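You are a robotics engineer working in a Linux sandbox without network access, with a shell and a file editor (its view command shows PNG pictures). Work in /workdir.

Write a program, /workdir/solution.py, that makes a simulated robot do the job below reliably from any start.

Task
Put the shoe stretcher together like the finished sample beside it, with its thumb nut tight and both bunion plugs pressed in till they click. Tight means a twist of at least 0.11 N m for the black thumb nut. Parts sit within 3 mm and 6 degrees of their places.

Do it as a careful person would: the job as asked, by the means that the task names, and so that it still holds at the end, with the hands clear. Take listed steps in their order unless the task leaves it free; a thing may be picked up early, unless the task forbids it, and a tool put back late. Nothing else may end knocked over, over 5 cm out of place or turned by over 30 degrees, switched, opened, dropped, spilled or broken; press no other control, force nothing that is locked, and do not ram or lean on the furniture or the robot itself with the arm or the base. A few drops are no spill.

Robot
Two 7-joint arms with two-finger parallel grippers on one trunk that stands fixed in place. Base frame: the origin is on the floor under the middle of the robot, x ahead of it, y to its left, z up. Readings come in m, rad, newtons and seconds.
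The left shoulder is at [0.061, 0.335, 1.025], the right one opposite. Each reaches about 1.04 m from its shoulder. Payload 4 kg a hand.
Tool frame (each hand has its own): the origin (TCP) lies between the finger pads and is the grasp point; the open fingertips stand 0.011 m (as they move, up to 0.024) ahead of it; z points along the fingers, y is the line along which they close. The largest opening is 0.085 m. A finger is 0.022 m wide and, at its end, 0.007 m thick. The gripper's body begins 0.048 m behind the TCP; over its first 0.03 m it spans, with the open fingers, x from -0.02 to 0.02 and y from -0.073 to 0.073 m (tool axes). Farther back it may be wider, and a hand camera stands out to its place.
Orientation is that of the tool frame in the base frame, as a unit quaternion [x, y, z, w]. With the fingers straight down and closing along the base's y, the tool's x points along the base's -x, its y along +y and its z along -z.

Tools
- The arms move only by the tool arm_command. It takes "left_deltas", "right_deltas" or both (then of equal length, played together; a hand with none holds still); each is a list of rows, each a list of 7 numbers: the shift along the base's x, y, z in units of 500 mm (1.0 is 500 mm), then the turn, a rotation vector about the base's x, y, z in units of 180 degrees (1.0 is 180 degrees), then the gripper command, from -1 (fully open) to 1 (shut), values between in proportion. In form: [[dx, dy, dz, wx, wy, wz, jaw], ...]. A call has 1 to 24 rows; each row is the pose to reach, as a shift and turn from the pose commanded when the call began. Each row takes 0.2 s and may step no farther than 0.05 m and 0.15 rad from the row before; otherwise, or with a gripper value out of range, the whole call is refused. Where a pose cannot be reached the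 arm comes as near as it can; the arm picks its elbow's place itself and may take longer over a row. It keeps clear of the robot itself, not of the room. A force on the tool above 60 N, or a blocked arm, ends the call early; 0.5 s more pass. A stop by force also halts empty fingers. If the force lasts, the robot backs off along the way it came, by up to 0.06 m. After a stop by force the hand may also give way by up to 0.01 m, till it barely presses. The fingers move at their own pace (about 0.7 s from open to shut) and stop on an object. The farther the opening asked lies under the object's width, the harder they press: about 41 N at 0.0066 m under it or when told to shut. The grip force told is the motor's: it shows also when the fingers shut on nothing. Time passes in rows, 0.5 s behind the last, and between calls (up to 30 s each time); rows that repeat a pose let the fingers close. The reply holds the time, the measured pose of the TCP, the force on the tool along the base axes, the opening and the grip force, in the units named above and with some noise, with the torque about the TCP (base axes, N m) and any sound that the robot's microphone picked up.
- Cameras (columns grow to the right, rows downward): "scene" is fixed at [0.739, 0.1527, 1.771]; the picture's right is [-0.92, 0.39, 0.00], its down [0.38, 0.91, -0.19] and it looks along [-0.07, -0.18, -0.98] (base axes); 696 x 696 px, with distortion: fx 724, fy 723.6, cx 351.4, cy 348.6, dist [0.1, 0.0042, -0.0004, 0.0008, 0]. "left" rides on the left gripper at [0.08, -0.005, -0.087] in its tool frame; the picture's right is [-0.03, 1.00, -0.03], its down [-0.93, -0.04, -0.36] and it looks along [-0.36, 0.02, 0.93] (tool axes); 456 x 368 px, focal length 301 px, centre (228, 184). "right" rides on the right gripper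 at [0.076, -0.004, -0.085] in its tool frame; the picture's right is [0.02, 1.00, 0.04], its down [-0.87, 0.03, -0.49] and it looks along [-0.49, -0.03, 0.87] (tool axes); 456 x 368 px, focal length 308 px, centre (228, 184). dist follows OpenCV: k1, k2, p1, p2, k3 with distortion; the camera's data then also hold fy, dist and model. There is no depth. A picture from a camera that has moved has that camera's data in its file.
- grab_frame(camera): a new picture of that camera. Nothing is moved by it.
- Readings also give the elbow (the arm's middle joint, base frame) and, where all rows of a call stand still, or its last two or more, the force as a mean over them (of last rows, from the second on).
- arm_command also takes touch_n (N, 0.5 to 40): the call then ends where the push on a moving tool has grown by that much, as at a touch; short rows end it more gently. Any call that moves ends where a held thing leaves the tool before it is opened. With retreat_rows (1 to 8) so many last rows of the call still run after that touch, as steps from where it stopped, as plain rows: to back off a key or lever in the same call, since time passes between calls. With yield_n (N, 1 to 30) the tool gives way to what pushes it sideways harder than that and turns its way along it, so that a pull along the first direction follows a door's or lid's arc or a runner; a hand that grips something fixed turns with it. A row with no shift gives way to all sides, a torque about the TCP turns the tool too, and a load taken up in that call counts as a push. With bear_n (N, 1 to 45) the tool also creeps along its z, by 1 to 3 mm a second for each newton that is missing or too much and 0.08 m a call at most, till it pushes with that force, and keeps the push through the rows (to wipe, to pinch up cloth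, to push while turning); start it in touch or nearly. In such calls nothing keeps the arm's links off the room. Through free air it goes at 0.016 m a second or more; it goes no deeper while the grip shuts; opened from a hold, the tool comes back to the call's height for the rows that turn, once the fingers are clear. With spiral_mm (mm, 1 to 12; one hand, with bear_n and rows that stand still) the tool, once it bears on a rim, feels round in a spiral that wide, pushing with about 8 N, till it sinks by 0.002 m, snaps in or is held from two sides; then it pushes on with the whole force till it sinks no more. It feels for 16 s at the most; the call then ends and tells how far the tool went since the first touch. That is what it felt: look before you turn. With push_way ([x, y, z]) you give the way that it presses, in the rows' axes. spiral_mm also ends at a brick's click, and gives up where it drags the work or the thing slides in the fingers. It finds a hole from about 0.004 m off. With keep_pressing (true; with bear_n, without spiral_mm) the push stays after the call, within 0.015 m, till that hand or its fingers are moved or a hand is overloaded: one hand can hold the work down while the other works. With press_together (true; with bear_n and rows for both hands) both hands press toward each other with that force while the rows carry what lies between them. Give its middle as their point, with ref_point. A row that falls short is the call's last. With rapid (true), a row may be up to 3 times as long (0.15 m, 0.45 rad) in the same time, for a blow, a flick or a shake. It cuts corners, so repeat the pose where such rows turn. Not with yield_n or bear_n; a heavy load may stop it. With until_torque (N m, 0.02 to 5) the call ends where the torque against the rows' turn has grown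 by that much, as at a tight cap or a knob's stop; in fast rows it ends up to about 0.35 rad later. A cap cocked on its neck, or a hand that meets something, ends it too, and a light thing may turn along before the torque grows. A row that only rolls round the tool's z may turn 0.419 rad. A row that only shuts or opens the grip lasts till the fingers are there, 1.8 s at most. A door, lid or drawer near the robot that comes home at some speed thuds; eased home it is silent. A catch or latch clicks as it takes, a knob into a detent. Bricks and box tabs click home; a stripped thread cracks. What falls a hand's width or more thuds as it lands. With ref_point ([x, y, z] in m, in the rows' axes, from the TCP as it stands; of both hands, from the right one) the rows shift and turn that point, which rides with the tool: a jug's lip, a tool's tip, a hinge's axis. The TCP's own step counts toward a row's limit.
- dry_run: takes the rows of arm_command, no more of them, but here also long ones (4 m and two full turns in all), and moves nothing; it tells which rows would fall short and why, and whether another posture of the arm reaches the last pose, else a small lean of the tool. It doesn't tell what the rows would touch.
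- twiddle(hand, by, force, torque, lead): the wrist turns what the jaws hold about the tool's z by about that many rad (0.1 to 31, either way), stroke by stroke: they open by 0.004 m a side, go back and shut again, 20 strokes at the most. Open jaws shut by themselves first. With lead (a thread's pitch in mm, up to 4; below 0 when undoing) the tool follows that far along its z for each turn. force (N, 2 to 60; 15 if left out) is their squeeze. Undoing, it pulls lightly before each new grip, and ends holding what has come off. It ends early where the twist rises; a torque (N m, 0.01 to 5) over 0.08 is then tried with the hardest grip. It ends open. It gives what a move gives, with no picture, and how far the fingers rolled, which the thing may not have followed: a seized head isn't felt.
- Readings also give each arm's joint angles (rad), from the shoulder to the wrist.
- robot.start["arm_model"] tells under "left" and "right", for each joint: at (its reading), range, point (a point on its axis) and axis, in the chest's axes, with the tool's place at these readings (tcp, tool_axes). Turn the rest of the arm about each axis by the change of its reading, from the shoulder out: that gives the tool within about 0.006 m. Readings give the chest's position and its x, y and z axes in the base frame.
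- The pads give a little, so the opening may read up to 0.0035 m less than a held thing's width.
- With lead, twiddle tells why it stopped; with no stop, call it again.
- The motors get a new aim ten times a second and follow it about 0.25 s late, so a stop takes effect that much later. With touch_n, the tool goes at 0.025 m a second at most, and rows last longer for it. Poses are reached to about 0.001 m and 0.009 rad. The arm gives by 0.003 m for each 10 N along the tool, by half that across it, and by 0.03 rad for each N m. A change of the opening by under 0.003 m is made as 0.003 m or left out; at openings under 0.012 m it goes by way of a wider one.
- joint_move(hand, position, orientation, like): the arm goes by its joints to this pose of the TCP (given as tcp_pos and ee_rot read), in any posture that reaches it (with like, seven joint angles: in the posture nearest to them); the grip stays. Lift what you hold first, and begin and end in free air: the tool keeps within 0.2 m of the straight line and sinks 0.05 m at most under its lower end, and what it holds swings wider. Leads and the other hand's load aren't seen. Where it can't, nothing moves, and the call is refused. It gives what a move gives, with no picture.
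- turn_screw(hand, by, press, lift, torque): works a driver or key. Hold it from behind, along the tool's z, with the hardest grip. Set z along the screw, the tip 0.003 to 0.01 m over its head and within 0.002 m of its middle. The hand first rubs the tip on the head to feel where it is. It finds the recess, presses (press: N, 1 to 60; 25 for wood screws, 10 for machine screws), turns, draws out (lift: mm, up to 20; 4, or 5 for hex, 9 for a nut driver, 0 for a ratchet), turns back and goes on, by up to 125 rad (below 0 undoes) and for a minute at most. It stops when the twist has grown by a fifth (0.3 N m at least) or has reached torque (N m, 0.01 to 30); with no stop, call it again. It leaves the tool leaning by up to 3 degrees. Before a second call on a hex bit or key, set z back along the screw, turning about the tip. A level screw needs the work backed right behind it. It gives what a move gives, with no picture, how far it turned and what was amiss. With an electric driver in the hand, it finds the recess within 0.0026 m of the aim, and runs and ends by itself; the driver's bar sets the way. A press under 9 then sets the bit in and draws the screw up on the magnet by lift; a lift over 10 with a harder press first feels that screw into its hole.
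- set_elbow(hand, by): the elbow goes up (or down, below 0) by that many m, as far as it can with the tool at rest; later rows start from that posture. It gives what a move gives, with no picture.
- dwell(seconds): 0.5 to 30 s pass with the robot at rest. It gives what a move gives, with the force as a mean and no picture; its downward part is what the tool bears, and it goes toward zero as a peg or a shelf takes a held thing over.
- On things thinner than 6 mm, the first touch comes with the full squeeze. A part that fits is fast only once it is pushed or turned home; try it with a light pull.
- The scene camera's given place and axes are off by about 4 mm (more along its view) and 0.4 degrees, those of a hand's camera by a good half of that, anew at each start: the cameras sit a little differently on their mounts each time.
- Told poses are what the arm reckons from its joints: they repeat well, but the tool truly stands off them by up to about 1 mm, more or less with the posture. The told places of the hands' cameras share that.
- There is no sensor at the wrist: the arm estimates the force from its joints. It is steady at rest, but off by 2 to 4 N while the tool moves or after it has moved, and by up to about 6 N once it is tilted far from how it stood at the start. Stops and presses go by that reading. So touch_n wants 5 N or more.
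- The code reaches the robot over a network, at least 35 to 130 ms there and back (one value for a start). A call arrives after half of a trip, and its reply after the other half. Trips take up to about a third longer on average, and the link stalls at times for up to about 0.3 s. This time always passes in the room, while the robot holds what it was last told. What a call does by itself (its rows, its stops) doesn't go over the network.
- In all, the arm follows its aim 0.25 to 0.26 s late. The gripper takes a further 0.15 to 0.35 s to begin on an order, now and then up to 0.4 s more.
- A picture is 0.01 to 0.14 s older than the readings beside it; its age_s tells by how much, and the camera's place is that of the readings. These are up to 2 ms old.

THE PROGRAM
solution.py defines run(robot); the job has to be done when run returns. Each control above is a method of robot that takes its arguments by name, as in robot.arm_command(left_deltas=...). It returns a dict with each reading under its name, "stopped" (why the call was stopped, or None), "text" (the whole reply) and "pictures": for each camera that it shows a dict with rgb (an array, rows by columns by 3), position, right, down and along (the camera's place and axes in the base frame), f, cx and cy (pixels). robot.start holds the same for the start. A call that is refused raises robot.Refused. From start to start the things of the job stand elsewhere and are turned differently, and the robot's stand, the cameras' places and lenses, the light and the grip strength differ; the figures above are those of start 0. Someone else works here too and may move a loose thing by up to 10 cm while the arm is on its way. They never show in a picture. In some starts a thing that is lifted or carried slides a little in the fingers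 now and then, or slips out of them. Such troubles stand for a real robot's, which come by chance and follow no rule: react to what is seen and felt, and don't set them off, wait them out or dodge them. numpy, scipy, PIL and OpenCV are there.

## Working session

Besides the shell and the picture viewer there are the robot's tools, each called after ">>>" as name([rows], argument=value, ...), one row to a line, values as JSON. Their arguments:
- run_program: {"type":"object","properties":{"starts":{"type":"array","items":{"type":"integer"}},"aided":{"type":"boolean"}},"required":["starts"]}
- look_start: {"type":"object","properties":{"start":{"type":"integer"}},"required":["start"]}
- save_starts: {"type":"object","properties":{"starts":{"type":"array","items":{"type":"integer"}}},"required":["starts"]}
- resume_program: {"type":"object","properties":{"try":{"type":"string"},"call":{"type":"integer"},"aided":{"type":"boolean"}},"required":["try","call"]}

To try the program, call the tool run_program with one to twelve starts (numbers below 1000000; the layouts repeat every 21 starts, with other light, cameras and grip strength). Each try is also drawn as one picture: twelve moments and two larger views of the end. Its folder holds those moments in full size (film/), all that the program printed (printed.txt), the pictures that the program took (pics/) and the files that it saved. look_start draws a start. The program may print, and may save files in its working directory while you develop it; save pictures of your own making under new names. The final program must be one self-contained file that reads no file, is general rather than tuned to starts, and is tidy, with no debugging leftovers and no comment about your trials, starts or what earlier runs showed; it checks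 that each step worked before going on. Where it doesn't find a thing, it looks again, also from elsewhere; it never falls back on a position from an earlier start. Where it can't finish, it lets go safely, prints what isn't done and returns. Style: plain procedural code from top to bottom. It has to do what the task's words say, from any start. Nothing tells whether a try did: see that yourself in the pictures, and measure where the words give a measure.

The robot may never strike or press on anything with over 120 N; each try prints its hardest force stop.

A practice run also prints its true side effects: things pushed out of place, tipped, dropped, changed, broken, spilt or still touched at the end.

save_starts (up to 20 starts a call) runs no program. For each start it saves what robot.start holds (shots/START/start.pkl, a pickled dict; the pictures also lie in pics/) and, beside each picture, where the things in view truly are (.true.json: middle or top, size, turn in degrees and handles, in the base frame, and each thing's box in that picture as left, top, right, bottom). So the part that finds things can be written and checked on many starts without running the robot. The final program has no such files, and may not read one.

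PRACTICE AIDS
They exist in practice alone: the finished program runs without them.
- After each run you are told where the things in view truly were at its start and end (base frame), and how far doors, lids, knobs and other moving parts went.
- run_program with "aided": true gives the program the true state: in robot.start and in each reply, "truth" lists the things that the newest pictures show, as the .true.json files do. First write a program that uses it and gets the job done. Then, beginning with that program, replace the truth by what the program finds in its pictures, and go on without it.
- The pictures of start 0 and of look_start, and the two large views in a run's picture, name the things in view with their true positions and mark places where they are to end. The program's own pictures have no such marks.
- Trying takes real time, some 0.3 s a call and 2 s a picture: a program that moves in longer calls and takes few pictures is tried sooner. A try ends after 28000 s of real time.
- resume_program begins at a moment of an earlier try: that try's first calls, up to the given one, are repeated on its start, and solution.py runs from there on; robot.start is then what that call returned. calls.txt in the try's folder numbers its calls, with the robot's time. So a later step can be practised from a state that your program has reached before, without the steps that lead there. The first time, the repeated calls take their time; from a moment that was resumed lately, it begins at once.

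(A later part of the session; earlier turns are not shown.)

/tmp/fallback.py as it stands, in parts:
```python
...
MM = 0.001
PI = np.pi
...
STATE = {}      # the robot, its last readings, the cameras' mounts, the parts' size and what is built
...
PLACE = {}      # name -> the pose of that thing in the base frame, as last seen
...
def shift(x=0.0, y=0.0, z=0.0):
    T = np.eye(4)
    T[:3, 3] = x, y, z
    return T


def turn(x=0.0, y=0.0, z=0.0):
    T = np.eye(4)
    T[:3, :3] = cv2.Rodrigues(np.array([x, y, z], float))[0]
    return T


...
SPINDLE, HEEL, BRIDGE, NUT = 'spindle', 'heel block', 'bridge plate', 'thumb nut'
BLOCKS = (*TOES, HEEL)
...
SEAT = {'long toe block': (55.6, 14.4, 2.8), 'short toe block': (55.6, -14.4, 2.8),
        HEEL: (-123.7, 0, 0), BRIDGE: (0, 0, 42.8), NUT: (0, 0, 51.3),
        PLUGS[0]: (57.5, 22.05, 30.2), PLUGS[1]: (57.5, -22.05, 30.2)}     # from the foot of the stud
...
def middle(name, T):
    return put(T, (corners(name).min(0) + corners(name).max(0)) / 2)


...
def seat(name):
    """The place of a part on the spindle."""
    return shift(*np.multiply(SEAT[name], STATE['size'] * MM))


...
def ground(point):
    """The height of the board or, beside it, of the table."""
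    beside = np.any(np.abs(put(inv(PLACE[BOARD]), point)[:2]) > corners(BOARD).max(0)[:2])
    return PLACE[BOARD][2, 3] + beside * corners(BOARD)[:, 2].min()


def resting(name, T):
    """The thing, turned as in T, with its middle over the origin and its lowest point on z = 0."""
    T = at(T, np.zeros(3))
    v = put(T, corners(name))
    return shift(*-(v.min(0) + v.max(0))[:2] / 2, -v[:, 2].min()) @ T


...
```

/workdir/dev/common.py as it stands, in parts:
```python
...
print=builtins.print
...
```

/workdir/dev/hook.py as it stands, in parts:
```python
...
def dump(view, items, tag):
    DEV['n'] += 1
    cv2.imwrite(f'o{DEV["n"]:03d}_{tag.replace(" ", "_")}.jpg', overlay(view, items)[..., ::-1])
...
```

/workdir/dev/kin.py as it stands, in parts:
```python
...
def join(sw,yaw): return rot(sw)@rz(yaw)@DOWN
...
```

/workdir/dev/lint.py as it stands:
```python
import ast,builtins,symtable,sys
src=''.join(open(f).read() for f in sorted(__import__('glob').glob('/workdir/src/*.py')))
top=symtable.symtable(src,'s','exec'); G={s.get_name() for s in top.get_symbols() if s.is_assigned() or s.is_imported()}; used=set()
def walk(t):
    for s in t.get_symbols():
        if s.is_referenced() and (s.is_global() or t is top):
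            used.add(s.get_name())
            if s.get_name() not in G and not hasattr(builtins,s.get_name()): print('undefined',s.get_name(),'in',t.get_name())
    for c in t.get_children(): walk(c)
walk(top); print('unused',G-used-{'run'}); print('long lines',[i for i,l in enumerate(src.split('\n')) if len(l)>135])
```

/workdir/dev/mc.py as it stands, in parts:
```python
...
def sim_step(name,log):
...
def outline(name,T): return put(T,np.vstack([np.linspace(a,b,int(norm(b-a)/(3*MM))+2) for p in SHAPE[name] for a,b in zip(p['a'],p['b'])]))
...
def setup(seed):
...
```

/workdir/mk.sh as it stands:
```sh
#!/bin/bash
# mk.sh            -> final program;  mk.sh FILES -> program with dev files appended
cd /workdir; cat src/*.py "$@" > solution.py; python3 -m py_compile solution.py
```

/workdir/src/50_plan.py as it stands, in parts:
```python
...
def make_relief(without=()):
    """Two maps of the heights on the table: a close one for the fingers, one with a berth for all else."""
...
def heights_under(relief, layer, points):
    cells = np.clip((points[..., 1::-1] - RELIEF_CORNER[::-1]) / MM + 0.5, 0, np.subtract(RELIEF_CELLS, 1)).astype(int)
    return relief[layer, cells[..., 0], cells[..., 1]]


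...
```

```bash
cd /workdir && cat > dev/mc2.py <<'E'
exec(open('/workdir/dev/mc.py').read())
FACES={HEEL:[('down',turn(x=PI)),('front',turn(y=PI/2)),('side',turn(x=PI/2)),('side2',turn(x=-PI/2))]}
def drop2(name,rng,face):
    relief=make_relief([name]); a,b=middle(name,PLACE[name]),(PLACE[SPINDLE]@seat(name))[:3,3]
    for _ in range(400):
        p=a+rng.uniform()*(b-a)+rng.normal(0,0.03,3)
        T=shift(*p[:2],ground(p))@turn(z=rng.uniform(0,6.3))@resting(name,face); pts=outline(name,T)
        if np.max(heights_under(relief,0,pts)-pts[:,2])<1.2*MM and heights_under(relief,0,pts).max()<ground(p)+2*MM: PLACE[name]=T; return True
for seed in eval(sys.argv[1]):
    rng,run,_=setup(seed); log=[]; t=time.time(); res=None
    if not set(SEAT)<=set(PLACE): continue
    tag,face=FACES[HEEL][rng.integers(4)]
    for name in BLOCKS:
        if name==HEEL: log.append('d'*bool(drop2(name,rng,face)))
        res=sim_step(name,log)
        if res:
            os.makedirs(f'/workdir/runs/mc{seed}',exist_ok=True); pickle.dump((dict(STATE),dict(PLACE),{}),open(f'/workdir/runs/mc{seed}/state0000.pkl','wb')); break
    print(seed,run,tag,''.join(log),'FAIL '+name+' '+res if res else 'ok',round(time.time()-t),flush=True)
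E
(OMP_NUM_THREADS=1 timeout 560 python3 dev/mc2.py "range(5000,5024)" > /tmp/a.txt 2>&1 &  OMP_NUM_THREADS=1 timeout 560 python3 dev/mc2.py "range(5024,5048)" > /tmp/b.txt 2>&1; wait); cat /tmp/a.txt /tmp/b.txt | cut -c1-130
```

```text
5000 030_start300014 down L..dRL. ok 5
5001 030_start300017 down S..dRL. ok 7
5002 030_start300038 front S..dR. ok 5
5003 030_start300059 front S..dR. ok 5
5004 031_start300015 down ..dRL. ok 4
5005 031_start300016 down ..dRL. ok 4
5006 031_start300018 side2 ..dL. ok 2
5007 031_start300019 side2 ..dLL. ok 2
5008 031_start300020 side ..dL. ok 2
5009 031_start300021 down ..dRL. ok 4
5010 031_start300022 front .L.dLL. ok 3
5011 031_start300023 side ..dL. ok 2
5012 031_start300024 side2 ..d. ok 1
5013 031_start300025 side2 ..dR. ok 3
5014 031_start300026 side ..dLL. ok 2
5015 031_start300031 front R.SR.dL. ok 5
5016 030_start300006 side SL..dRL. ok 6
5017 030_start300007 down ..dLL. ok 2
5018 030_start300008 front ..d. ok 1
5019 030_start300009 side2 L.L.dL. ok 3
5020 030_start300010 side R.SR.dL. ok 4
5021 030_start300011 front ..dL. ok 2
5022 030_start300012 side S..dLL. ok 5
5023 030_start300013 side2 ..d. ok 1
5024 030_start300014 side L..dL. ok 3
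5025 030_start300017 side2 S..dR. ok 5
5026 030_start300038 side S..dL. ok 4
5027 030_start300059 front S..dR. ok 5
5028 031_start300015 side2 ..dL. ok 2
5029 031_start300016 front ..dL. ok 2
5030 031_start300018 front ..d. ok 1
5031 031_start300019 front ..dLL. ok 2
5032 031_start300020 side ..dLL. ok 3
5033 031_start300021 front ..d. ok 1
5034 031_start300022 front .L.d. ok 2
5035 031_start300023 side ..dL. ok 2
5036 031_start300024 side ..dL. ok 2
5037 031_start300025 side2 ..dLL. ok 3
5038 031_start300026 side2 ..d. ok 1
5039 031_start300031 front R.SR.dR. ok 5
5040 030_start300006 down SL..dRL. ok 6
5041 030_start300007 down ..dRLL. ok 4
5042 030_start300008 down ..dRL. ok 4
5043 030_start300009 side L.L.dRL. ok 4
5044 030_start300010 front R.SR.dL. ok 5
5045 030_start300011 front ..dL. ok 2
5046 030_start300012 down S..dRL. ok 6
5047 030_start300013 down ..dLL. ok 2
```

```bash
cd /workdir && ./mk.sh && python3 dev/lint.py && ./mk.sh dev/hook.py dev/trace.py; df -h /workdir | tail -1
```

```text
unused set()
long lines []
/dev/vda        252G   15G   67G  19% /
```

>>> run_program(starts=[780001,780002,780003,780004,780005,780006,780007,780008,780009,780010,780011,780012])

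```text
start 780001: the program ran to its end; ended at 1325 s after 713 calls; force stops 0; side effects: none; picture: runs/061_start780001/film.png
truly, at the start (base frame, m): stretcher spindle middle [0.666, -0.103, 0.769], turned -89.0 degrees; long toe block middle [0.674, -0.363, 0.757], turned 160.0 degrees; short toe block middle [0.551, -0.366, 0.757], turned 101.0 degrees; brass bridge plate middle [0.558, 0.038, 0.742], turned -174.0 degrees; heel block middle [0.607, 0.156, 0.762], turned -177.0 degrees; black thumb nut middle [0.526, -0.076, 0.744], turned 1.0 degrees; white bunion plug middle [0.468, -0.111, 0.734], turned 122.0 degrees; white bunion plug middle [0.458, -0.211, 0.734], turned 71.0 degrees; stretcher work board middle [0.661, -0.092, 0.737], turned -96.0 degrees; white left trainer tongue middle [0.947, -0.187, 0.864], turned to 114.5 degrees (shut 0.0, open 150.0)
truly, at the end (base frame, m): stretcher spindle middle [0.665, -0.102, 0.769], turned -90.0 degrees; long toe block middle [0.688, -0.212, 0.761], turned -90.0 degrees; short toe block middle [0.64, -0.207, 0.761], turned -90.0 degrees; brass bridge plate middle [0.664, -0.163, 0.785], turned 90.0 degrees; heel block middle [0.664, -0.041, 0.762], turned -90.0 degrees; black thumb nut middle [0.664, -0.162, 0.796], turned -52.0 degrees; white bunion plug middle [0.686, -0.219, 0.773], turned -130.0 degrees; white bunion plug middle [0.643, -0.218, 0.772], turned -116.0 degrees
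truly, parts that move: white left trainer tongue turns from 0 (shut) to 150 (open) degrees: 114.5 at the start, 114.5 to 114.5 on the way, 114.5 at the end
The shoe stretcher is put together.
END calls 713 clock 1324.5 real 1392

start 780002: the program ran to its end; ended at 1339 s after 709 calls; force stops 0; side effects: none; picture: runs/061_start780002/film.png
truly, at the start (base frame, m): stretcher spindle middle [0.756, -0.183, 0.76], turned -99.0 degrees; long toe block middle [0.765, -0.422, 0.748], turned 58.0 degrees; short toe block middle [0.657, -0.415, 0.748], turned 27.0 degrees; brass bridge plate middle [0.667, 0.022, 0.732], turned 172.0 degrees; heel block middle [0.748, 0.122, 0.753], turned -33.0 degrees; black thumb nut middle [0.579, -0.097, 0.723], turned 124.0 degrees; white bunion plug middle [0.598, -0.136, 0.736], turned -87.0 degrees; white bunion plug middle [0.562, -0.255, 0.724], turned -133.0 degrees; stretcher work board middle [0.757, -0.146, 0.727], turned -97.0 degrees; finished sample stretcher middle [0.9, 0.031, 0.761], turned -97.0 degrees
truly, at the end (base frame, m): stretcher spindle middle [0.693, -0.184, 0.76], turned -93.0 degrees; long toe block middle [0.711, -0.298, 0.752], turned -93.0 degrees; short toe block middle [0.663, -0.291, 0.752], turned -93.0 degrees; brass bridge plate middle [0.69, -0.246, 0.776], turned 87.0 degrees; heel block middle [0.696, -0.123, 0.753], turned -93.0 degrees; black thumb nut middle [0.69, -0.246, 0.787], turned 117.0 degrees; white bunion plug middle [0.709, -0.305, 0.763], turned -165.0 degrees; white bunion plug middle [0.665, -0.302, 0.762], turned -107.0 degrees
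truly, parts that move: white left trainer tongue turns from 0 (shut) to 150 (open) degrees: 117.1 at the start, 117.1 to 117.1 on the way, 117.1 at the end
The shoe stretcher is put together.
END calls 709 clock 1339.2 real 1485

start 780003: the program ran to its end; ended at 1639 s after 874 calls; force stops 0; side effects: none; picture: runs/061_start780003/film.png
truly, at the start (base frame, m): stretcher spindle middle [0.749, 0.02, 0.766], turned -90.0 degrees; long toe block middle [0.783, -0.242, 0.754], turned 47.0 degrees; short toe block middle [0.687, -0.264, 0.754], turned -124.0 degrees; brass bridge plate middle [0.632, 0.167, 0.739], turned 93.0 degrees; heel block middle [0.643, 0.321, 0.759], turned -108.0 degrees; black thumb nut middle [0.597, 0.091, 0.741], turned -158.0 degrees; white bunion plug middle [0.61, -0.013, 0.742], turned -176.0 degrees; white bunion plug middle [0.66, -0.172, 0.742], turned -24.0 degrees; stretcher work board middle [0.735, 0.017, 0.733], turned -89.0 degrees; finished sample stretcher middle [0.851, 0.207, 0.767], turned -89.0 degrees
truly, at the end (base frame, m): stretcher spindle middle [0.708, -0.153, 0.766], turned -85.0 degrees; long toe block middle [0.742, -0.261, 0.758], turned -84.0 degrees; short toe block middle [0.694, -0.261, 0.758], turned -85.0 degrees; brass bridge plate middle [0.713, -0.213, 0.781], turned 95.0 degrees; heel block middle [0.702, -0.094, 0.759], turned -85.0 degrees; black thumb nut middle [0.713, -0.214, 0.792], turned -56.0 degrees; white bunion plug middle [0.74, -0.267, 0.769], turned -58.0 degrees; white bunion plug middle [0.697, -0.272, 0.768], turned -68.0 degrees
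truly, parts that move: white left trainer tongue turns from 0 (shut) to 150 (open) degrees: 105.2 at the start, 105.2 to 105.2 on the way, 105.2 at the end
heel block: the heel block is not where it seemed to be
The shoe stretcher is put together.
END calls 874 clock 1638.6 real 1768

start 780004: the program ran to its end; ended at 1278 s after 713 calls; force stops 0; side effects: none; picture: runs/061_start780004/film.png
truly, at the start (base frame, m): stretcher spindle middle [0.746, -0.082, 0.758], turned -105.0 degrees; long toe block middle [0.762, -0.333, 0.746], turned 61.0 degrees; short toe block middle [0.663, -0.312, 0.746], turned -82.0 degrees; brass bridge plate middle [0.643, 0.095, 0.731], turned 176.0 degrees; heel block middle [0.695, 0.202, 0.751], turned 44.0 degrees; black thumb nut middle [0.709, 0.054, 0.733], turned -84.0 degrees; white bunion plug middle [0.652, -0.069, 0.734], turned 151.0 degrees; white bunion plug middle [0.657, -0.189, 0.734], turned -132.0 degrees; stretcher work board middle [0.752, -0.061, 0.725], turned -95.0 degrees; finished sample stretcher middle [0.887, 0.119, 0.759], turned -95.0 degrees
truly, at the end (base frame, m): stretcher spindle middle [0.748, -0.085, 0.758], turned -105.0 degrees; long toe block middle [0.744, -0.199, 0.75], turned -105.0 degrees; short toe block middle [0.698, -0.182, 0.75], turned -105.0 degrees; brass bridge plate middle [0.733, -0.145, 0.774], turned 75.0 degrees; heel block middle [0.764, -0.026, 0.751], turned -105.0 degrees; black thumb nut middle [0.733, -0.144, 0.785], turned 179.0 degrees; white bunion plug middle [0.697, -0.194, 0.76], turned -161.0 degrees; white bunion plug middle [0.74, -0.204, 0.76], turned -157.0 degrees
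truly, parts that move: white left trainer tongue turns from 0 (shut) to 150 (open) degrees: 132 at the start, 132 to 132 on the way, 132 at the end
The shoe stretcher is put together.
END calls 713 clock 1277.8 real 1420

start 780005: the program ran to its end; ended at 1278 s after 724 calls; force stops 0; side effects: none; picture: runs/061_start780005/film.png
truly, at the start (base frame, m): stretcher spindle middle [0.725, -0.059, 0.76], turned -97.0 degrees; long toe block middle [0.774, -0.348, 0.748], turned 160.0 degrees; short toe block middle [0.626, -0.294, 0.748], turned 105.0 degrees; brass bridge plate middle [0.632, 0.119, 0.732], turned 173.0 degrees; heel block middle [0.764, 0.195, 0.753], turned -134.0 degrees; black thumb nut middle [0.595, 0.086, 0.734], turned -2.0 degrees; white bunion plug middle [0.575, -0.064, 0.735], turned -106.0 degrees; white bunion plug middle [0.585, -0.121, 0.735], turned 62.0 degrees; stretcher work board middle [0.739, -0.041, 0.727], turned -96.0 degrees
truly, at the end (base frame, m): stretcher spindle middle [0.725, -0.059, 0.76], turned -98.0 degrees; long toe block middle [0.735, -0.175, 0.752], turned -98.0 degrees; short toe block middle [0.686, -0.164, 0.752], turned -98.0 degrees; brass bridge plate middle [0.717, -0.12, 0.776], turned 82.0 degrees; heel block middle [0.734, 0.004, 0.753], turned -97.0 degrees; black thumb nut middle [0.717, -0.121, 0.788], turned 170.0 degrees; white bunion plug middle [0.687, -0.176, 0.762], turned 135.0 degrees; white bunion plug middle [0.731, -0.181, 0.762], turned -155.0 degrees
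truly, parts that move: white left trainer tongue turns from 0 (shut) to 150 (open) degrees: 126.7 at the start, 126.7 to 126.7 on the way, 126.7 at the end
The shoe stretcher is put together.
END calls 724 clock 1278.1 real 1470

start 780006: the program ran to its end; ended at 1546 s after 805 calls; force stops 0; side effects: none; picture: runs/061_start780006/film.png
truly, at the start (base frame, m): stretcher spindle middle [0.738, 0.176, 0.763], turned -87.0 degrees; long toe block middle [0.701, -0.09, 0.751], turned 116.0 degrees; short toe block middle [0.848, -0.096, 0.751], turned -19.0 degrees; brass bridge plate middle [0.635, 0.291, 0.734], turned -170.0 degrees; heel block middle [0.58, 0.166, 0.755], turned 82.0 degrees; black thumb nut middle [0.596, 0.321, 0.737], turned -65.0 degrees; white bunion plug middle [0.671, 0.153, 0.738], turned 115.0 degrees; white bunion plug middle [0.601, 0.093, 0.738], turned -119.0 degrees; stretcher work board middle [0.747, 0.194, 0.729], turned -84.0 degrees; finished sample stretcher middle [0.849, 0.403, 0.764], turned -84.0 degrees
truly, at the end (base frame, m): stretcher spindle middle [0.678, -0.045, 0.763], turned -99.0 degrees; long toe block middle [0.685, -0.163, 0.754], turned -99.0 degrees; short toe block middle [0.637, -0.151, 0.754], turned -99.0 degrees; brass bridge plate middle [0.669, -0.108, 0.779], turned -99.0 degrees; heel block middle [0.687, 0.018, 0.755], turned -98.0 degrees; black thumb nut middle [0.668, -0.108, 0.791], turned 22.0 degrees; white bunion plug middle [0.682, -0.169, 0.766], turned 147.0 degrees; white bunion plug middle [0.637, -0.163, 0.765], turned -154.0 degrees
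truly, parts that move: white left trainer tongue turns from 0 (shut) to 150 (open) degrees: 100.2 at the start, 100.2 to 100.2 on the way, 100.2 at the end
The shoe stretcher is put together.
END calls 805 clock 1545.5 real 1650

start 780007: the program ran to its end; ended at 1612 s after 913 calls; force stops 0; side effects: none; picture: runs/061_start780007/film.png
truly, at the start (base frame, m): stretcher spindle middle [0.678, -0.086, 0.757], turned -87.0 degrees; long toe block middle [0.768, -0.145, 0.745], turned -86.0 degrees; short toe block middle [0.886, -0.145, 0.745], turned 52.0 degrees; brass bridge plate middle [0.66, 0.272, 0.729], turned -26.0 degrees; heel block middle [0.685, 0.35, 0.75], turned 117.0 degrees; black thumb nut middle [0.614, 0.236, 0.72], turned 45.0 degrees; white bunion plug middle [0.627, 0.115, 0.724], turned 175.0 degrees; white bunion plug middle [0.728, 0.075, 0.733], turned -44.0 degrees
truly, at the end (base frame, m): stretcher spindle middle [0.694, -0.083, 0.757], turned -80.0 degrees; long toe block middle [0.737, -0.19, 0.749], turned -80.0 degrees; short toe block middle [0.688, -0.194, 0.749], turned -80.0 degrees; brass bridge plate middle [0.705, -0.145, 0.774], turned -79.0 degrees; heel block middle [0.682, -0.021, 0.75], turned -80.0 degrees; black thumb nut middle [0.705, -0.144, 0.785], turned -6.0 degrees; white bunion plug middle [0.693, -0.205, 0.76], turned -174.0 degrees; white bunion plug middle [0.736, -0.197, 0.76], turned -167.0 degrees
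truly, parts that move: white left trainer tongue turns from 0 (shut) to 150 (open) degrees: 133.1 at the start, 133.1 to 133.1 on the way, 133.1 at the end
short toe block: the short toe block is not where it seemed to be
The shoe stretcher is put together.
END calls 913 clock 1612.4 real 1757

start 780008: the program ran to its end; ended at 1238 s after 664 calls; force stops 0; side effects: none; picture: runs/061_start780008/film.png
truly, at the start (base frame, m): stretcher spindle middle [0.723, -0.016, 0.753], turned -95.0 degrees; long toe block middle [0.767, -0.286, 0.741], turned 76.0 degrees; short toe block middle [0.657, -0.277, 0.741], turned -75.0 degrees; brass bridge plate middle [0.606, 0.139, 0.726], turned -7.0 degrees; heel block middle [0.69, 0.201, 0.746], turned 144.0 degrees; black thumb nut middle [0.54, -0.023, 0.723], turned -165.0 degrees; white bunion plug middle [0.601, -0.04, 0.734], turned 51.0 degrees; white bunion plug middle [0.565, -0.179, 0.729], turned 171.0 degrees; stretcher work board middle [0.716, 0.014, 0.72], turned -91.0 degrees; finished sample stretcher middle [0.839, 0.203, 0.754], turned -91.0 degrees
truly, at the end (base frame, m): stretcher spindle middle [0.723, -0.02, 0.753], turned -96.0 degrees; long toe block middle [0.736, -0.134, 0.745], turned -95.0 degrees; short toe block middle [0.688, -0.125, 0.745], turned -96.0 degrees; brass bridge plate middle [0.716, -0.081, 0.769], turned -96.0 degrees; heel block middle [0.729, 0.041, 0.746], turned -96.0 degrees; black thumb nut middle [0.717, -0.082, 0.78], turned 109.0 degrees; white bunion plug middle [0.69, -0.136, 0.755], turned 33.0 degrees; white bunion plug middle [0.733, -0.141, 0.755], turned -147.0 degrees
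truly, parts that move: white left trainer tongue turns from 0 (shut) to 150 (open) degrees: 142.9 at the start, 142.9 to 142.9 on the way, 142.9 at the end
The shoe stretcher is put together.
END calls 664 clock 1237.7 real 1438

start 780009: the program ran to its end; ended at 1693 s after 930 calls; force stops 0; side effects: none; picture: runs/061_start780009/film.png
truly, at the start (base frame, m): stretcher spindle middle [0.75, -0.1, 0.754], turned -73.0 degrees; long toe block middle [0.788, -0.344, 0.742], turned 75.0 degrees; short toe block middle [0.696, -0.31, 0.742], turned -96.0 degrees; brass bridge plate middle [0.625, 0.088, 0.727], turned -170.0 degrees; heel block middle [0.548, 0.046, 0.736], turned 164.0 degrees; black thumb nut middle [0.621, 0.025, 0.729], turned -2.0 degrees; white bunion plug middle [0.588, -0.058, 0.73], turned 44.0 degrees; white bunion plug middle [0.604, -0.113, 0.73], turned 19.0 degrees
truly, at the end (base frame, m): stretcher spindle middle [0.696, -0.025, 0.754], turned -92.0 degrees; long toe block middle [0.716, -0.135, 0.746], turned -92.0 degrees; short toe block middle [0.669, -0.129, 0.746], turned -93.0 degrees; brass bridge plate middle [0.694, -0.085, 0.769], turned 87.0 degrees; heel block middle [0.698, 0.034, 0.747], turned -92.0 degrees; black thumb nut middle [0.694, -0.086, 0.78], turned -98.0 degrees; white bunion plug middle [0.713, -0.142, 0.757], turned -39.0 degrees; white bunion plug middle [0.671, -0.141, 0.756], turned -15.0 degrees
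truly, parts that move: white left trainer tongue turns from 0 (shut) to 150 (open) degrees: 143.5 at the start, 143.5 to 143.5 on the way, 143.5 at the end
long toe block: the long toe block has slipped out of the right hand
short toe block: the short toe block has slipped out of the right hand
short toe block: the short toe block is not on the spindle
The shoe stretcher is put together.
END calls 928 clock 1692.9 real 1736

start 780010: the program ran to its end; ended at 1373 s after 725 calls; force stops 0; side effects: none; picture: runs/061_start780010/film.png
truly, at the start (base frame, m): stretcher spindle middle [0.697, -0.071, 0.754], turned -100.0 degrees; long toe block middle [0.596, -0.347, 0.742], turned 91.0 degrees; short toe block middle [0.707, -0.338, 0.742], turned -107.0 degrees; brass bridge plate middle [0.587, 0.072, 0.727], turned 173.0 degrees; heel block middle [0.595, 0.165, 0.747], turned 100.0 degrees; black thumb nut middle [0.536, 0.042, 0.729], turned -32.0 degrees; white bunion plug middle [0.571, -0.075, 0.73], turned -60.0 degrees; white bunion plug middle [0.496, -0.199, 0.719], turned 106.0 degrees
truly, at the end (base frame, m): stretcher spindle middle [0.696, -0.069, 0.754], turned -101.0 degrees; long toe block middle [0.699, -0.182, 0.746], turned -101.0 degrees; short toe block middle [0.653, -0.169, 0.746], turned -101.0 degrees; brass bridge plate middle [0.685, -0.128, 0.77], turned 78.0 degrees; heel block middle [0.706, -0.009, 0.747], turned -100.0 degrees; black thumb nut middle [0.685, -0.129, 0.781], turned 59.0 degrees; white bunion plug middle [0.696, -0.188, 0.756], turned -169.0 degrees; white bunion plug middle [0.653, -0.18, 0.757], turned -112.0 degrees
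truly, parts that move: white left trainer tongue turns from 0 (shut) to 150 (open) degrees: 146.7 at the start, 146.7 to 146.7 on the way, 146.7 at the end
The shoe stretcher is put together.
END calls 725 clock 1373.4 real 1506

start 780011: the program ran to its end; ended at 1520 s after 824 calls; force stops 0; side effects: none; picture: runs/061_start780011/film.png
truly, at the start (base frame, m): stretcher spindle middle [0.686, 0.087, 0.768], turned -69.0 degrees; long toe block middle [0.637, -0.16, 0.756], turned 33.0 degrees; short toe block middle [0.755, -0.165, 0.756], turned -166.0 degrees; brass bridge plate middle [0.551, 0.247, 0.74], turned -21.0 degrees; heel block middle [0.68, 0.433, 0.761], turned -138.0 degrees; black thumb nut middle [0.532, 0.172, 0.743], turned -61.0 degrees; white bunion plug middle [0.548, 0.029, 0.744], turned -36.0 degrees; white bunion plug middle [0.534, -0.036, 0.744], turned 12.0 degrees; finished sample stretcher middle [0.801, 0.326, 0.769], turned -88.0 degrees; stretcher work board middle [0.686, 0.127, 0.735], turned -88.0 degrees; green brush pot middle [0.834, 0.598, 0.767], turned 93.0 degrees
truly, at the end (base frame, m): stretcher spindle middle [0.636, 0.002, 0.768], turned -99.0 degrees; long toe block middle [0.643, -0.114, 0.76], turned -99.0 degrees; short toe block middle [0.595, -0.102, 0.76], turned -99.0 degrees; brass bridge plate middle [0.627, -0.06, 0.785], turned 81.0 degrees; heel block middle [0.645, 0.062, 0.761], turned -99.0 degrees; black thumb nut middle [0.626, -0.06, 0.796], turned 77.0 degrees; white bunion plug middle [0.595, -0.114, 0.772], turned -116.0 degrees; white bunion plug middle [0.639, -0.12, 0.771], turned -133.0 degrees
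truly, parts that move: white left trainer tongue turns from 0 (shut) to 150 (open) degrees: 133.8 at the start, 133.8 to 133.8 on the way, 133.8 at the end
The shoe stretcher is put together.
END calls 824 clock 1519.6 real 1629

start 780012: the program ran to its end; ended at 1329 s after 702 calls; force stops 0; side effects: none; picture: runs/061_start780012/film.png
truly, at the start (base frame, m): stretcher spindle middle [0.731, -0.046, 0.761], turned -97.0 degrees; long toe block middle [0.752, -0.35, 0.748], turned 42.0 degrees; short toe block middle [0.624, -0.3, 0.748], turned -69.0 degrees; brass bridge plate middle [0.62, 0.111, 0.732], turned 12.0 degrees; heel block middle [0.688, 0.219, 0.753], turned -180.0 degrees; black thumb nut middle [0.635, -0.073, 0.734], turned -48.0 degrees; white bunion plug middle [0.532, -0.074, 0.724], turned 78.0 degrees; white bunion plug middle [0.546, -0.183, 0.735], turned 41.0 degrees; stretcher work board middle [0.721, -0.043, 0.727], turned -93.0 degrees; finished sample stretcher middle [0.856, 0.148, 0.762], turned -93.0 degrees
truly, at the end (base frame, m): stretcher spindle middle [0.734, -0.05, 0.761], turned -95.0 degrees; long toe block middle [0.749, -0.167, 0.752], turned -95.0 degrees; short toe block middle [0.699, -0.158, 0.752], turned -95.0 degrees; brass bridge plate middle [0.729, -0.114, 0.777], turned -95.0 degrees; heel block middle [0.74, 0.014, 0.753], turned -96.0 degrees; black thumb nut middle [0.729, -0.113, 0.788], turned 4.0 degrees; white bunion plug middle [0.701, -0.17, 0.763], turned -119.0 degrees; white bunion plug middle [0.746, -0.174, 0.763], turned -159.0 degrees
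truly, parts that move: white left trainer tongue turns from 0 (shut) to 150 (open) degrees: 110.9 at the start, 110.9 to 110.9 on the way, 110.9 at the end
The shoe stretcher is put together.
END calls 702 clock 1328.6 real 1461
```

```bash
cd /workdir; for d in runs/061_*; do echo $d $(grep -c "has clicked home" $d/dev.txt) $(grep -o "twist of [0-9.]*" $d/dev.txt) $(grep -c "askew" $d/dev.txt); done; grep -E "off_seat ->|heard" runs/061_start780001/dev.txt | cut -c1-90 | tail -9; python3 -c "
for s in (770001,780001,760001,750001,790001,790010): print(s, s%21)"
```

```text
runs/061_start780001 2 twist of 0.34 0
runs/061_start780002 2 twist of 0.34 0
runs/061_start780003 2 twist of 0.30 0
runs/061_start780004 2 twist of 0.32 0
runs/061_start780005 2 twist of 0.28 0
runs/061_start780006 2 twist of 0.27 0
runs/061_start780007 2 twist of 0.34 0
runs/061_start780008 2 twist of 0.24 0
runs/061_start780009 2 twist of 0.31 0
runs/061_start780010 2 twist of 0.27 0
runs/061_start780011 2 twist of 0.28 0
runs/061_start780012 2 twist of 0.40 0
 off_seat -> [0.1 0.1 5.7] r[ 0.9 -1.9  0.1] share 0.70 moved [0.1 0.1 1.6] r[ 0.9 -1.9  0
 off_seat -> [-0.2 -0.1  0.2] r[-0.1 -1.7 -0.1] share 0.74 moved [-0.2 -0.1  0.2] r[-0.1 -
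 off_seat -> [0.1 0.2 4.8] r[-0.6 -0.4  0.4] share 0.92 moved [0.1 0.2 4.8] r[-0.6 -0.4  0
   #575 arm_command right [ 684.7 -218.8  807. ] r[173.8  47.   -0.4] F[-0.9 -2.9 13.2] M[
 off_seat -> [-0.2  0.1  1.1] r[-2.   0.8  0.1] share 0.94 moved [-0.2  0.1 -1.5] r[-2.   
 off_seat -> [-1.   0.3  6.1] r[-0.6  0.7 -1. ] share 0.85 moved [-1.   0.3 -1.9] r[-0.6  
   #683 arm_command right [ 642.1 -219.4  806.5] r[173.5  47.7   0.2] F[-2.9 -1.9 12.4] M[
 off_seat -> [-0.6  0.3  0.8] r[-1.  -1.3 -0.1] share 0.92 moved [-0.6  0.3 -7.2] r[-1.  -
 off_seat -> [-0.1 -0.5 -0.7] r[-0.   0.   0.3] share 0.86 moved [-0.1 -0.5 -0.7] r[-0.   
770001 15
780001 19
760001 11
750001 7
790001 2
790010 11
```

>>> run_program(starts=[790009,790010,790011,790012,790013,790014,790015,790016,790017,790018,790019,790020])

```text
start 790009: the program ran to its end; ended at 1435 s after 767 calls; force stops 0; side effects: none; picture: runs/062_start790009/film.png
truly, at the start (base frame, m): stretcher spindle middle [0.699, 0.021, 0.754], turned -85.0 degrees; long toe block middle [0.654, -0.255, 0.742], turned -165.0 degrees; short toe block middle [0.777, -0.234, 0.742], turned -63.0 degrees; brass bridge plate middle [0.563, 0.169, 0.727], turned 177.0 degrees; heel block middle [0.525, 0.111, 0.747], turned 122.0 degrees; black thumb nut middle [0.542, -0.032, 0.729], turned 46.0 degrees; white bunion plug middle [0.609, -0.02, 0.73], turned 35.0 degrees; white bunion plug middle [0.508, -0.071, 0.719], turned 17.0 degrees; stretcher work board middle [0.687, 0.022, 0.722], turned -86.0 degrees; finished sample stretcher middle [0.795, 0.221, 0.756], turned -86.0 degrees
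truly, at the end (base frame, m): stretcher spindle middle [0.709, -0.107, 0.754], turned -114.0 degrees; long toe block middle [0.686, -0.219, 0.746], turned -114.0 degrees; short toe block middle [0.643, -0.195, 0.746], turned -114.0 degrees; brass bridge plate middle [0.684, -0.163, 0.77], turned 66.0 degrees; heel block middle [0.734, -0.051, 0.747], turned -114.0 degrees; black thumb nut middle [0.684, -0.163, 0.781], turned 38.0 degrees; white bunion plug middle [0.681, -0.225, 0.757], turned -120.0 degrees; white bunion plug middle [0.641, -0.207, 0.758], turned 153.0 degrees
truly, parts that move: white left trainer tongue turns from 0 (shut) to 150 (open) degrees: 130.7 at the start, 130.7 to 130.7 on the way, 130.7 at the end
The shoe stretcher is put together.
END calls 767 clock 1435.2 real 1642

start 790010: the program ran to its end; ended at 1481 s after 803 calls; force stops 0; side effects: none; picture: runs/062_start790010/film.png
truly, at the start (base frame, m): stretcher spindle middle [0.713, -0.03, 0.769], turned -78.0 degrees; long toe block middle [0.742, -0.344, 0.757], turned -155.0 degrees; short toe block middle [0.608, -0.314, 0.757], turned 105.0 degrees; brass bridge plate middle [0.604, 0.127, 0.74], turned -161.0 degrees; heel block middle [0.719, 0.192, 0.762], turned 166.0 degrees; black thumb nut middle [0.541, -0.008, 0.743], turned 149.0 degrees; white bunion plug middle [0.617, -0.065, 0.744], turned 135.0 degrees; white bunion plug middle [0.533, -0.216, 0.744], turned -28.0 degrees; stretcher work board middle [0.71, -0.036, 0.735], turned -94.0 degrees; finished sample stretcher middle [0.849, 0.154, 0.77], turned -94.0 degrees
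truly, at the end (base frame, m): stretcher spindle middle [0.66, -0.208, 0.769], turned -94.0 degrees; long toe block middle [0.677, -0.326, 0.761], turned -94.0 degrees; short toe block middle [0.627, -0.318, 0.761], turned -94.0 degrees; brass bridge plate middle [0.655, -0.272, 0.786], turned -93.0 degrees; heel block middle [0.665, -0.144, 0.762], turned -94.0 degrees; black thumb nut middle [0.656, -0.272, 0.797], turned -93.0 degrees; white bunion plug middle [0.629, -0.33, 0.771], turned -141.0 degrees; white bunion plug middle [0.674, -0.333, 0.771], turned -180.0 degrees
truly, parts that move: white left trainer tongue turns from 0 (shut) to 150 (open) degrees: 132.3 at the start, 132.3 to 132.3 on the way, 132.3 at the end
long toe block: the spindle has been moved
The shoe stretcher is put together.
END calls 803 clock 1481.1 real 1664

start 790011: the program ran to its end; ended at 1352 s after 768 calls; force stops 0; side effects: none; picture: runs/062_start790011/film.png
truly, at the start (base frame, m): stretcher spindle middle [0.668, -0.046, 0.76], turned -93.0 degrees; long toe block middle [0.581, -0.292, 0.748], turned -104.0 degrees; short toe block middle [0.696, -0.297, 0.748], turned 85.0 degrees; brass bridge plate middle [0.537, 0.145, 0.732], turned -30.0 degrees; heel block middle [0.629, 0.269, 0.752], turned -27.0 degrees; black thumb nut middle [0.593, 0.015, 0.734], turned -89.0 degrees; white bunion plug middle [0.473, -0.056, 0.724], turned 55.0 degrees; white bunion plug middle [0.488, -0.17, 0.735], turned -169.0 degrees; stretcher work board middle [0.66, -0.003, 0.727], turned -94.0 degrees
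truly, at the end (base frame, m): stretcher spindle middle [0.669, -0.046, 0.76], turned -93.0 degrees; long toe block middle [0.688, -0.16, 0.751], turned -93.0 degrees; short toe block middle [0.639, -0.153, 0.751], turned -93.0 degrees; brass bridge plate middle [0.666, -0.108, 0.776], turned -94.0 degrees; heel block middle [0.672, 0.015, 0.752], turned -92.0 degrees; black thumb nut middle [0.666, -0.108, 0.787], turned 63.0 degrees; white bunion plug middle [0.641, -0.165, 0.762], turned -102.0 degrees; white bunion plug middle [0.685, -0.166, 0.762], turned -125.0 degrees
truly, parts that move: white left trainer tongue turns from 0 (shut) to 150 (open) degrees: 136.9 at the start, 136.9 to 136.9 on the way, 136.9 at the end
thumb nut: the thumb nut has been moved
The shoe stretcher is put together.
END calls 768 clock 1351.8 real 1561

start 790012: the program ran to its end; ended at 1502 s after 822 calls; force stops 0; side effects: none; picture: runs/062_start790012/film.png
truly, at the start (base frame, m): stretcher spindle middle [0.684, 0.067, 0.764], turned -98.0 degrees; long toe block middle [0.652, -0.172, 0.752], turned 91.0 degrees; short toe block middle [0.751, -0.179, 0.752], turned 45.0 degrees; brass bridge plate middle [0.57, 0.198, 0.737], turned 179.0 degrees; heel block middle [0.586, 0.401, 0.757], turned 94.0 degrees; black thumb nut middle [0.529, 0.113, 0.739], turned -75.0 degrees; white bunion plug middle [0.6, 0.044, 0.74], turned -79.0 degrees; white bunion plug middle [0.552, -0.019, 0.74], turned 139.0 degrees; stretcher work board middle [0.693, 0.083, 0.732], turned -86.0 degrees
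truly, at the end (base frame, m): stretcher spindle middle [0.683, 0.065, 0.764], turned -99.0 degrees; long toe block middle [0.689, -0.047, 0.756], turned -99.0 degrees; short toe block middle [0.643, -0.036, 0.756], turned -99.0 degrees; brass bridge plate middle [0.673, 0.005, 0.78], turned -99.0 degrees; heel block middle [0.692, 0.125, 0.757], turned -99.0 degrees; black thumb nut middle [0.673, 0.005, 0.791], turned 178.0 degrees; white bunion plug middle [0.686, -0.054, 0.767], turned -170.0 degrees; white bunion plug middle [0.643, -0.047, 0.766], turned -42.0 degrees
truly, parts that move: white left trainer tongue turns from 0 (shut) to 150 (open) degrees: 108.6 at the start, 108.6 to 108.6 on the way, 108.6 at the end
heel block: the heel block has slid in the fingers
heel block: the heel block has slid in the fingers
The shoe stretcher is put together.
END calls 822 clock 1501.9 real 1719

start 790013: the program ran to its end; ended at 1402 s after 716 calls; force stops 0; side effects: none; picture: runs/062_start790013/film.png
truly, at the start (base frame, m): stretcher spindle middle [0.678, 0.003, 0.756], turned -92.0 degrees; long toe block middle [0.76, -0.278, 0.744], turned -53.0 degrees; short toe block middle [0.648, -0.242, 0.744], turned 134.0 degrees; brass bridge plate middle [0.552, 0.156, 0.728], turned 168.0 degrees; heel block middle [0.594, 0.046, 0.749], turned -16.0 degrees; black thumb nut middle [0.518, -0.001, 0.73], turned 4.0 degrees; white bunion plug middle [0.547, -0.076, 0.731], turned 90.0 degrees; white bunion plug middle [0.552, -0.113, 0.731], turned -96.0 degrees; stretcher work board middle [0.684, 0.021, 0.723], turned -86.0 degrees
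truly, at the end (base frame, m): stretcher spindle middle [0.679, 0.001, 0.756], turned -91.0 degrees; long toe block middle [0.7, -0.113, 0.748], turned -91.0 degrees; short toe block middle [0.652, -0.107, 0.748], turned -91.0 degrees; brass bridge plate middle [0.677, -0.061, 0.772], turned 88.0 degrees; heel block middle [0.68, 0.063, 0.749], turned -92.0 degrees; black thumb nut middle [0.677, -0.061, 0.783], turned 133.0 degrees; white bunion plug middle [0.654, -0.118, 0.758], turned -148.0 degrees; white bunion plug middle [0.698, -0.119, 0.759], turned -162.0 degrees; green brush pot middle [0.732, 0.51, 0.756], turned 64.0 degrees
truly, parts that move: white left trainer tongue turns from 0 (shut) to 150 (open) degrees: 108.6 at the start, 108.6 to 108.6 on the way, 108.6 at the end
The shoe stretcher is put together.
END calls 716 clock 1402.0 real 1656

start 790014: the program ran to its end; ended at 1266 s after 738 calls; force stops 0; side effects: none; picture: runs/062_start790014/film.png
truly, at the start (base frame, m): stretcher spindle middle [0.672, 0.044, 0.772], turned -96.0 degrees; long toe block middle [0.684, -0.265, 0.761], turned 148.0 degrees; short toe block middle [0.569, -0.243, 0.761], turned 45.0 degrees; brass bridge plate middle [0.586, 0.136, 0.745], turned -36.0 degrees; heel block middle [0.672, 0.295, 0.765], turned 164.0 degrees; black thumb nut middle [0.516, 0.027, 0.748], turned 94.0 degrees; white bunion plug middle [0.522, -0.132, 0.749], turned 72.0 degrees; white bunion plug middle [0.635, -0.162, 0.749], turned -73.0 degrees; stretcher work board middle [0.67, 0.014, 0.74], turned -94.0 degrees; finished sample stretcher middle [0.801, 0.195, 0.774], turned -94.0 degrees
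truly, at the end (base frame, m): stretcher spindle middle [0.673, 0.044, 0.772], turned -96.0 degrees; long toe block middle [0.685, -0.069, 0.765], turned -96.0 degrees; short toe block middle [0.638, -0.059, 0.765], turned -97.0 degrees; brass bridge plate middle [0.666, -0.017, 0.788], turned 84.0 degrees; heel block middle [0.679, 0.103, 0.765], turned -96.0 degrees; black thumb nut middle [0.667, -0.017, 0.799], turned -104.0 degrees; white bunion plug middle [0.639, -0.071, 0.775], turned -136.0 degrees; white bunion plug middle [0.682, -0.075, 0.775], turned -151.0 degrees
truly, parts that move: white left trainer tongue turns from 0 (shut) to 150 (open) degrees: 130.6 at the start, 130.6 to 130.6 on the way, 130.6 at the end
bridge plate: the bridge plate has been moved
The shoe stretcher is put together.
END calls 738 clock 1265.9 real 1472

start 790015: the program ran to its end; ended at 1842 s after 1049 calls; force stops 0; side effects: none; picture: runs/062_start790015/film.png
truly, at the start (base frame, m): stretcher spindle middle [0.689, 0.086, 0.762], turned -75.0 degrees; long toe block middle [0.651, -0.169, 0.751], turned -13.0 degrees; short toe block middle [0.772, -0.161, 0.751], turned 71.0 degrees; brass bridge plate middle [0.558, 0.209, 0.735], turned -155.0 degrees; heel block middle [0.619, 0.294, 0.755], turned 11.0 degrees; black thumb nut middle [0.515, 0.165, 0.738], turned -144.0 degrees; white bunion plug middle [0.499, 0.064, 0.727], turned 30.0 degrees; white bunion plug middle [0.611, -0.033, 0.739], turned -145.0 degrees; stretcher work board middle [0.673, 0.113, 0.73], turned -84.0 degrees; finished sample stretcher middle [0.771, 0.311, 0.763], turned -84.0 degrees
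truly, at the end (base frame, m): stretcher spindle middle [0.674, -0.056, 0.762], turned -87.0 degrees; long toe block middle [0.703, -0.164, 0.754], turned -87.0 degrees; short toe block middle [0.656, -0.162, 0.754], turned -87.0 degrees; brass bridge plate middle [0.677, -0.116, 0.778], turned 93.0 degrees; heel block middle [0.67, 0.003, 0.755], turned -87.0 degrees; black thumb nut middle [0.677, -0.116, 0.789], turned -85.0 degrees; white bunion plug middle [0.658, -0.173, 0.765], turned -114.0 degrees; white bunion plug middle [0.701, -0.171, 0.764], turned 160.0 degrees
truly, parts that move: white left trainer tongue turns from 0 (shut) to 150 (open) degrees: 143.5 at the start, 143.5 to 143.5 on the way, 143.5 at the end
long toe block: the long toe block has slid in the fingers
long toe block: the long toe block has slipped out of the left hand
short toe block: the fingers missed the short toe block and shut to 22.4 mm
first plug: the right arm fell short
The shoe stretcher is put together.
END calls 1048 clock 1841.9 real 1977

start 790016: the program ran to its end; ended at 1389 s after 741 calls; force stops 0; side effects: none; picture: runs/062_start790016/film.png
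truly, at the start (base frame, m): stretcher spindle middle [0.685, -0.043, 0.756], turned -106.0 degrees; long toe block middle [0.593, -0.273, 0.744], turned 124.0 degrees; short toe block middle [0.732, -0.291, 0.744], turned -88.0 degrees; brass bridge plate middle [0.56, 0.11, 0.728], turned -24.0 degrees; heel block middle [0.64, 0.237, 0.749], turned -20.0 degrees; black thumb nut middle [0.492, 0.112, 0.719], turned -175.0 degrees; white bunion plug middle [0.576, -0.031, 0.732], turned 66.0 degrees; white bunion plug middle [0.511, -0.175, 0.732], turned -157.0 degrees; stretcher work board middle [0.672, -0.022, 0.723], turned -94.0 degrees
truly, at the end (base frame, m): stretcher spindle middle [0.661, -0.105, 0.756], turned -95.0 degrees; long toe block middle [0.676, -0.221, 0.748], turned -95.0 degrees; short toe block middle [0.628, -0.212, 0.748], turned -95.0 degrees; brass bridge plate middle [0.656, -0.168, 0.773], turned -95.0 degrees; heel block middle [0.666, -0.042, 0.749], turned -94.0 degrees; black thumb nut middle [0.656, -0.167, 0.784], turned 150.0 degrees; white bunion plug middle [0.629, -0.224, 0.759], turned 123.0 degrees; white bunion plug middle [0.673, -0.227, 0.759], turned -162.0 degrees
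truly, parts that move: white left trainer tongue turns from 0 (shut) to 150 (open) degrees: 101.8 at the start, 101.8 to 101.8 on the way, 101.8 at the end
The shoe stretcher is put together.
END calls 741 clock 1388.8 real 1575

start 790017: the program ran to its end; ended at 1381 s after 731 calls; force stops 0; side effects: none; picture: runs/062_start790017/film.png
truly, at the start (base frame, m): stretcher spindle middle [0.684, -0.015, 0.765], turned -99.0 degrees; long toe block middle [0.618, -0.277, 0.753], turned 62.0 degrees; short toe block middle [0.746, -0.253, 0.753], turned -24.0 degrees; brass bridge plate middle [0.548, 0.14, 0.737], turned -179.0 degrees; heel block middle [0.59, 0.282, 0.758], turned -131.0 degrees; black thumb nut middle [0.508, 0.007, 0.739], turned -124.0 degrees; white bunion plug middle [0.615, -0.111, 0.74], turned -131.0 degrees; white bunion plug middle [0.521, -0.191, 0.74], turned 56.0 degrees; stretcher work board middle [0.675, 0.012, 0.732], turned -86.0 degrees
truly, at the end (base frame, m): stretcher spindle middle [0.685, -0.015, 0.765], turned -98.0 degrees; long toe block middle [0.693, -0.132, 0.757], turned -99.0 degrees; short toe block middle [0.645, -0.12, 0.757], turned -98.0 degrees; brass bridge plate middle [0.676, -0.077, 0.782], turned 80.0 degrees; heel block middle [0.695, 0.048, 0.758], turned -98.0 degrees; black thumb nut middle [0.676, -0.077, 0.793], turned 104.0 degrees; white bunion plug middle [0.645, -0.132, 0.768], turned -42.0 degrees; white bunion plug middle [0.69, -0.138, 0.768], turned -45.0 degrees; red brush pot middle [0.717, 0.592, 0.761], turned 89.0 degrees
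truly, parts that move: white left trainer tongue turns from 0 (shut) to 150 (open) degrees: 139.3 at the start, 139.3 to 139.3 on the way, 139.3 at the end
The shoe stretcher is put together.
END calls 731 clock 1381.4 real 1619

start 790018: the program ran to its end; ended at 1351 s after 741 calls; force stops 0; side effects: none; picture: runs/062_start790018/film.png
truly, at the start (base frame, m): stretcher spindle middle [0.666, -0.103, 0.769], turned -89.0 degrees; long toe block middle [0.674, -0.363, 0.757], turned 160.0 degrees; short toe block middle [0.551, -0.366, 0.757], turned 101.0 degrees; brass bridge plate middle [0.558, 0.038, 0.742], turned -174.0 degrees; heel block middle [0.607, 0.156, 0.762], turned -177.0 degrees; black thumb nut middle [0.526, -0.076, 0.744], turned 1.0 degrees; white bunion plug middle [0.468, -0.111, 0.734], turned 122.0 degrees; white bunion plug middle [0.458, -0.211, 0.734], turned 71.0 degrees; stretcher work board middle [0.661, -0.092, 0.737], turned -96.0 degrees
truly, at the end (base frame, m): stretcher spindle middle [0.667, -0.1, 0.769], turned -90.0 degrees; long toe block middle [0.692, -0.21, 0.761], turned -90.0 degrees; short toe block middle [0.644, -0.206, 0.761], turned -90.0 degrees; brass bridge plate middle [0.668, -0.161, 0.785], turned 91.0 degrees; heel block middle [0.666, -0.041, 0.762], turned -89.0 degrees; black thumb nut middle [0.668, -0.161, 0.796], turned -51.0 degrees; white bunion plug middle [0.647, -0.217, 0.771], turned -116.0 degrees; white bunion plug middle [0.69, -0.217, 0.772], turned -131.0 degrees
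truly, parts that move: white left trainer tongue turns from 0 (shut) to 150 (open) degrees: 114.5 at the start, 114.5 to 114.5 on the way, 114.5 at the end
long toe block: the long toe block has slipped out of the right hand
The shoe stretcher is put together.
END calls 740 clock 1350.9 real 1509

start 790019: the program ran to its end; ended at 1363 s after 713 calls; force stops 0; side effects: none; picture: runs/062_start790019/film.png
truly, at the start (base frame, m): stretcher spindle middle [0.756, -0.183, 0.76], turned -99.0 degrees; long toe block middle [0.765, -0.422, 0.748], turned 58.0 degrees; short toe block middle [0.657, -0.415, 0.748], turned 27.0 degrees; brass bridge plate middle [0.667, 0.022, 0.732], turned 172.0 degrees; heel block middle [0.748, 0.122, 0.753], turned -33.0 degrees; black thumb nut middle [0.579, -0.097, 0.723], turned 124.0 degrees; white bunion plug middle [0.598, -0.136, 0.736], turned -87.0 degrees; white bunion plug middle [0.562, -0.255, 0.724], turned -133.0 degrees
truly, at the end (base frame, m): stretcher spindle middle [0.707, -0.177, 0.76], turned -87.0 degrees; long toe block middle [0.737, -0.288, 0.752], turned -87.0 degrees; short toe block middle [0.687, -0.286, 0.752], turned -87.0 degrees; brass bridge plate middle [0.709, -0.239, 0.776], turned 93.0 degrees; heel block middle [0.703, -0.114, 0.753], turned -87.0 degrees; black thumb nut middle [0.71, -0.239, 0.787], turned 121.0 degrees; white bunion plug middle [0.735, -0.295, 0.763], turned -173.0 degrees; white bunion plug middle [0.69, -0.297, 0.764], turned -99.0 degrees
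truly, parts that move: white left trainer tongue turns from 0 (shut) to 150 (open) degrees: 117.1 at the start, 117.1 to 117.1 on the way, 117.1 at the end
The shoe stretcher is put together.
END calls 713 clock 1363.3 real 1559

start 790020: the program ran to its end; ended at 1667 s after 904 calls; force stops 0; side effects: none; picture: runs/062_start790020/film.png
truly, at the start (base frame, m): stretcher spindle middle [0.749, 0.02, 0.766], turned -90.0 degrees; long toe block middle [0.783, -0.242, 0.754], turned 47.0 degrees; short toe block middle [0.687, -0.264, 0.754], turned -124.0 degrees; brass bridge plate middle [0.632, 0.167, 0.739], turned 93.0 degrees; heel block middle [0.643, 0.321, 0.759], turned -108.0 degrees; black thumb nut middle [0.597, 0.091, 0.741], turned -158.0 degrees; white bunion plug middle [0.61, -0.013, 0.742], turned -176.0 degrees; white bunion plug middle [0.66, -0.172, 0.742], turned -24.0 degrees; stretcher work board middle [0.735, 0.017, 0.733], turned -89.0 degrees
truly, at the end (base frame, m): stretcher spindle middle [0.718, -0.094, 0.766], turned -86.0 degrees; long toe block middle [0.75, -0.202, 0.758], turned -86.0 degrees; short toe block middle [0.702, -0.201, 0.758], turned -86.0 degrees; brass bridge plate middle [0.723, -0.154, 0.781], turned 94.0 degrees; heel block middle [0.713, -0.034, 0.759], turned -85.0 degrees; black thumb nut middle [0.723, -0.154, 0.792], turned -47.0 degrees; white bunion plug middle [0.749, -0.209, 0.768], turned -59.0 degrees; white bunion plug middle [0.705, -0.212, 0.769], turned -44.0 degrees
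truly, parts that move: white left trainer tongue turns from 0 (shut) to 150 (open) degrees: 105.2 at the start, 105.2 to 105.2 on the way, 105.2 at the end
long toe block: the spindle has been moved
The shoe stretcher is put together.
END calls 904 clock 1666.8 real 1827
```

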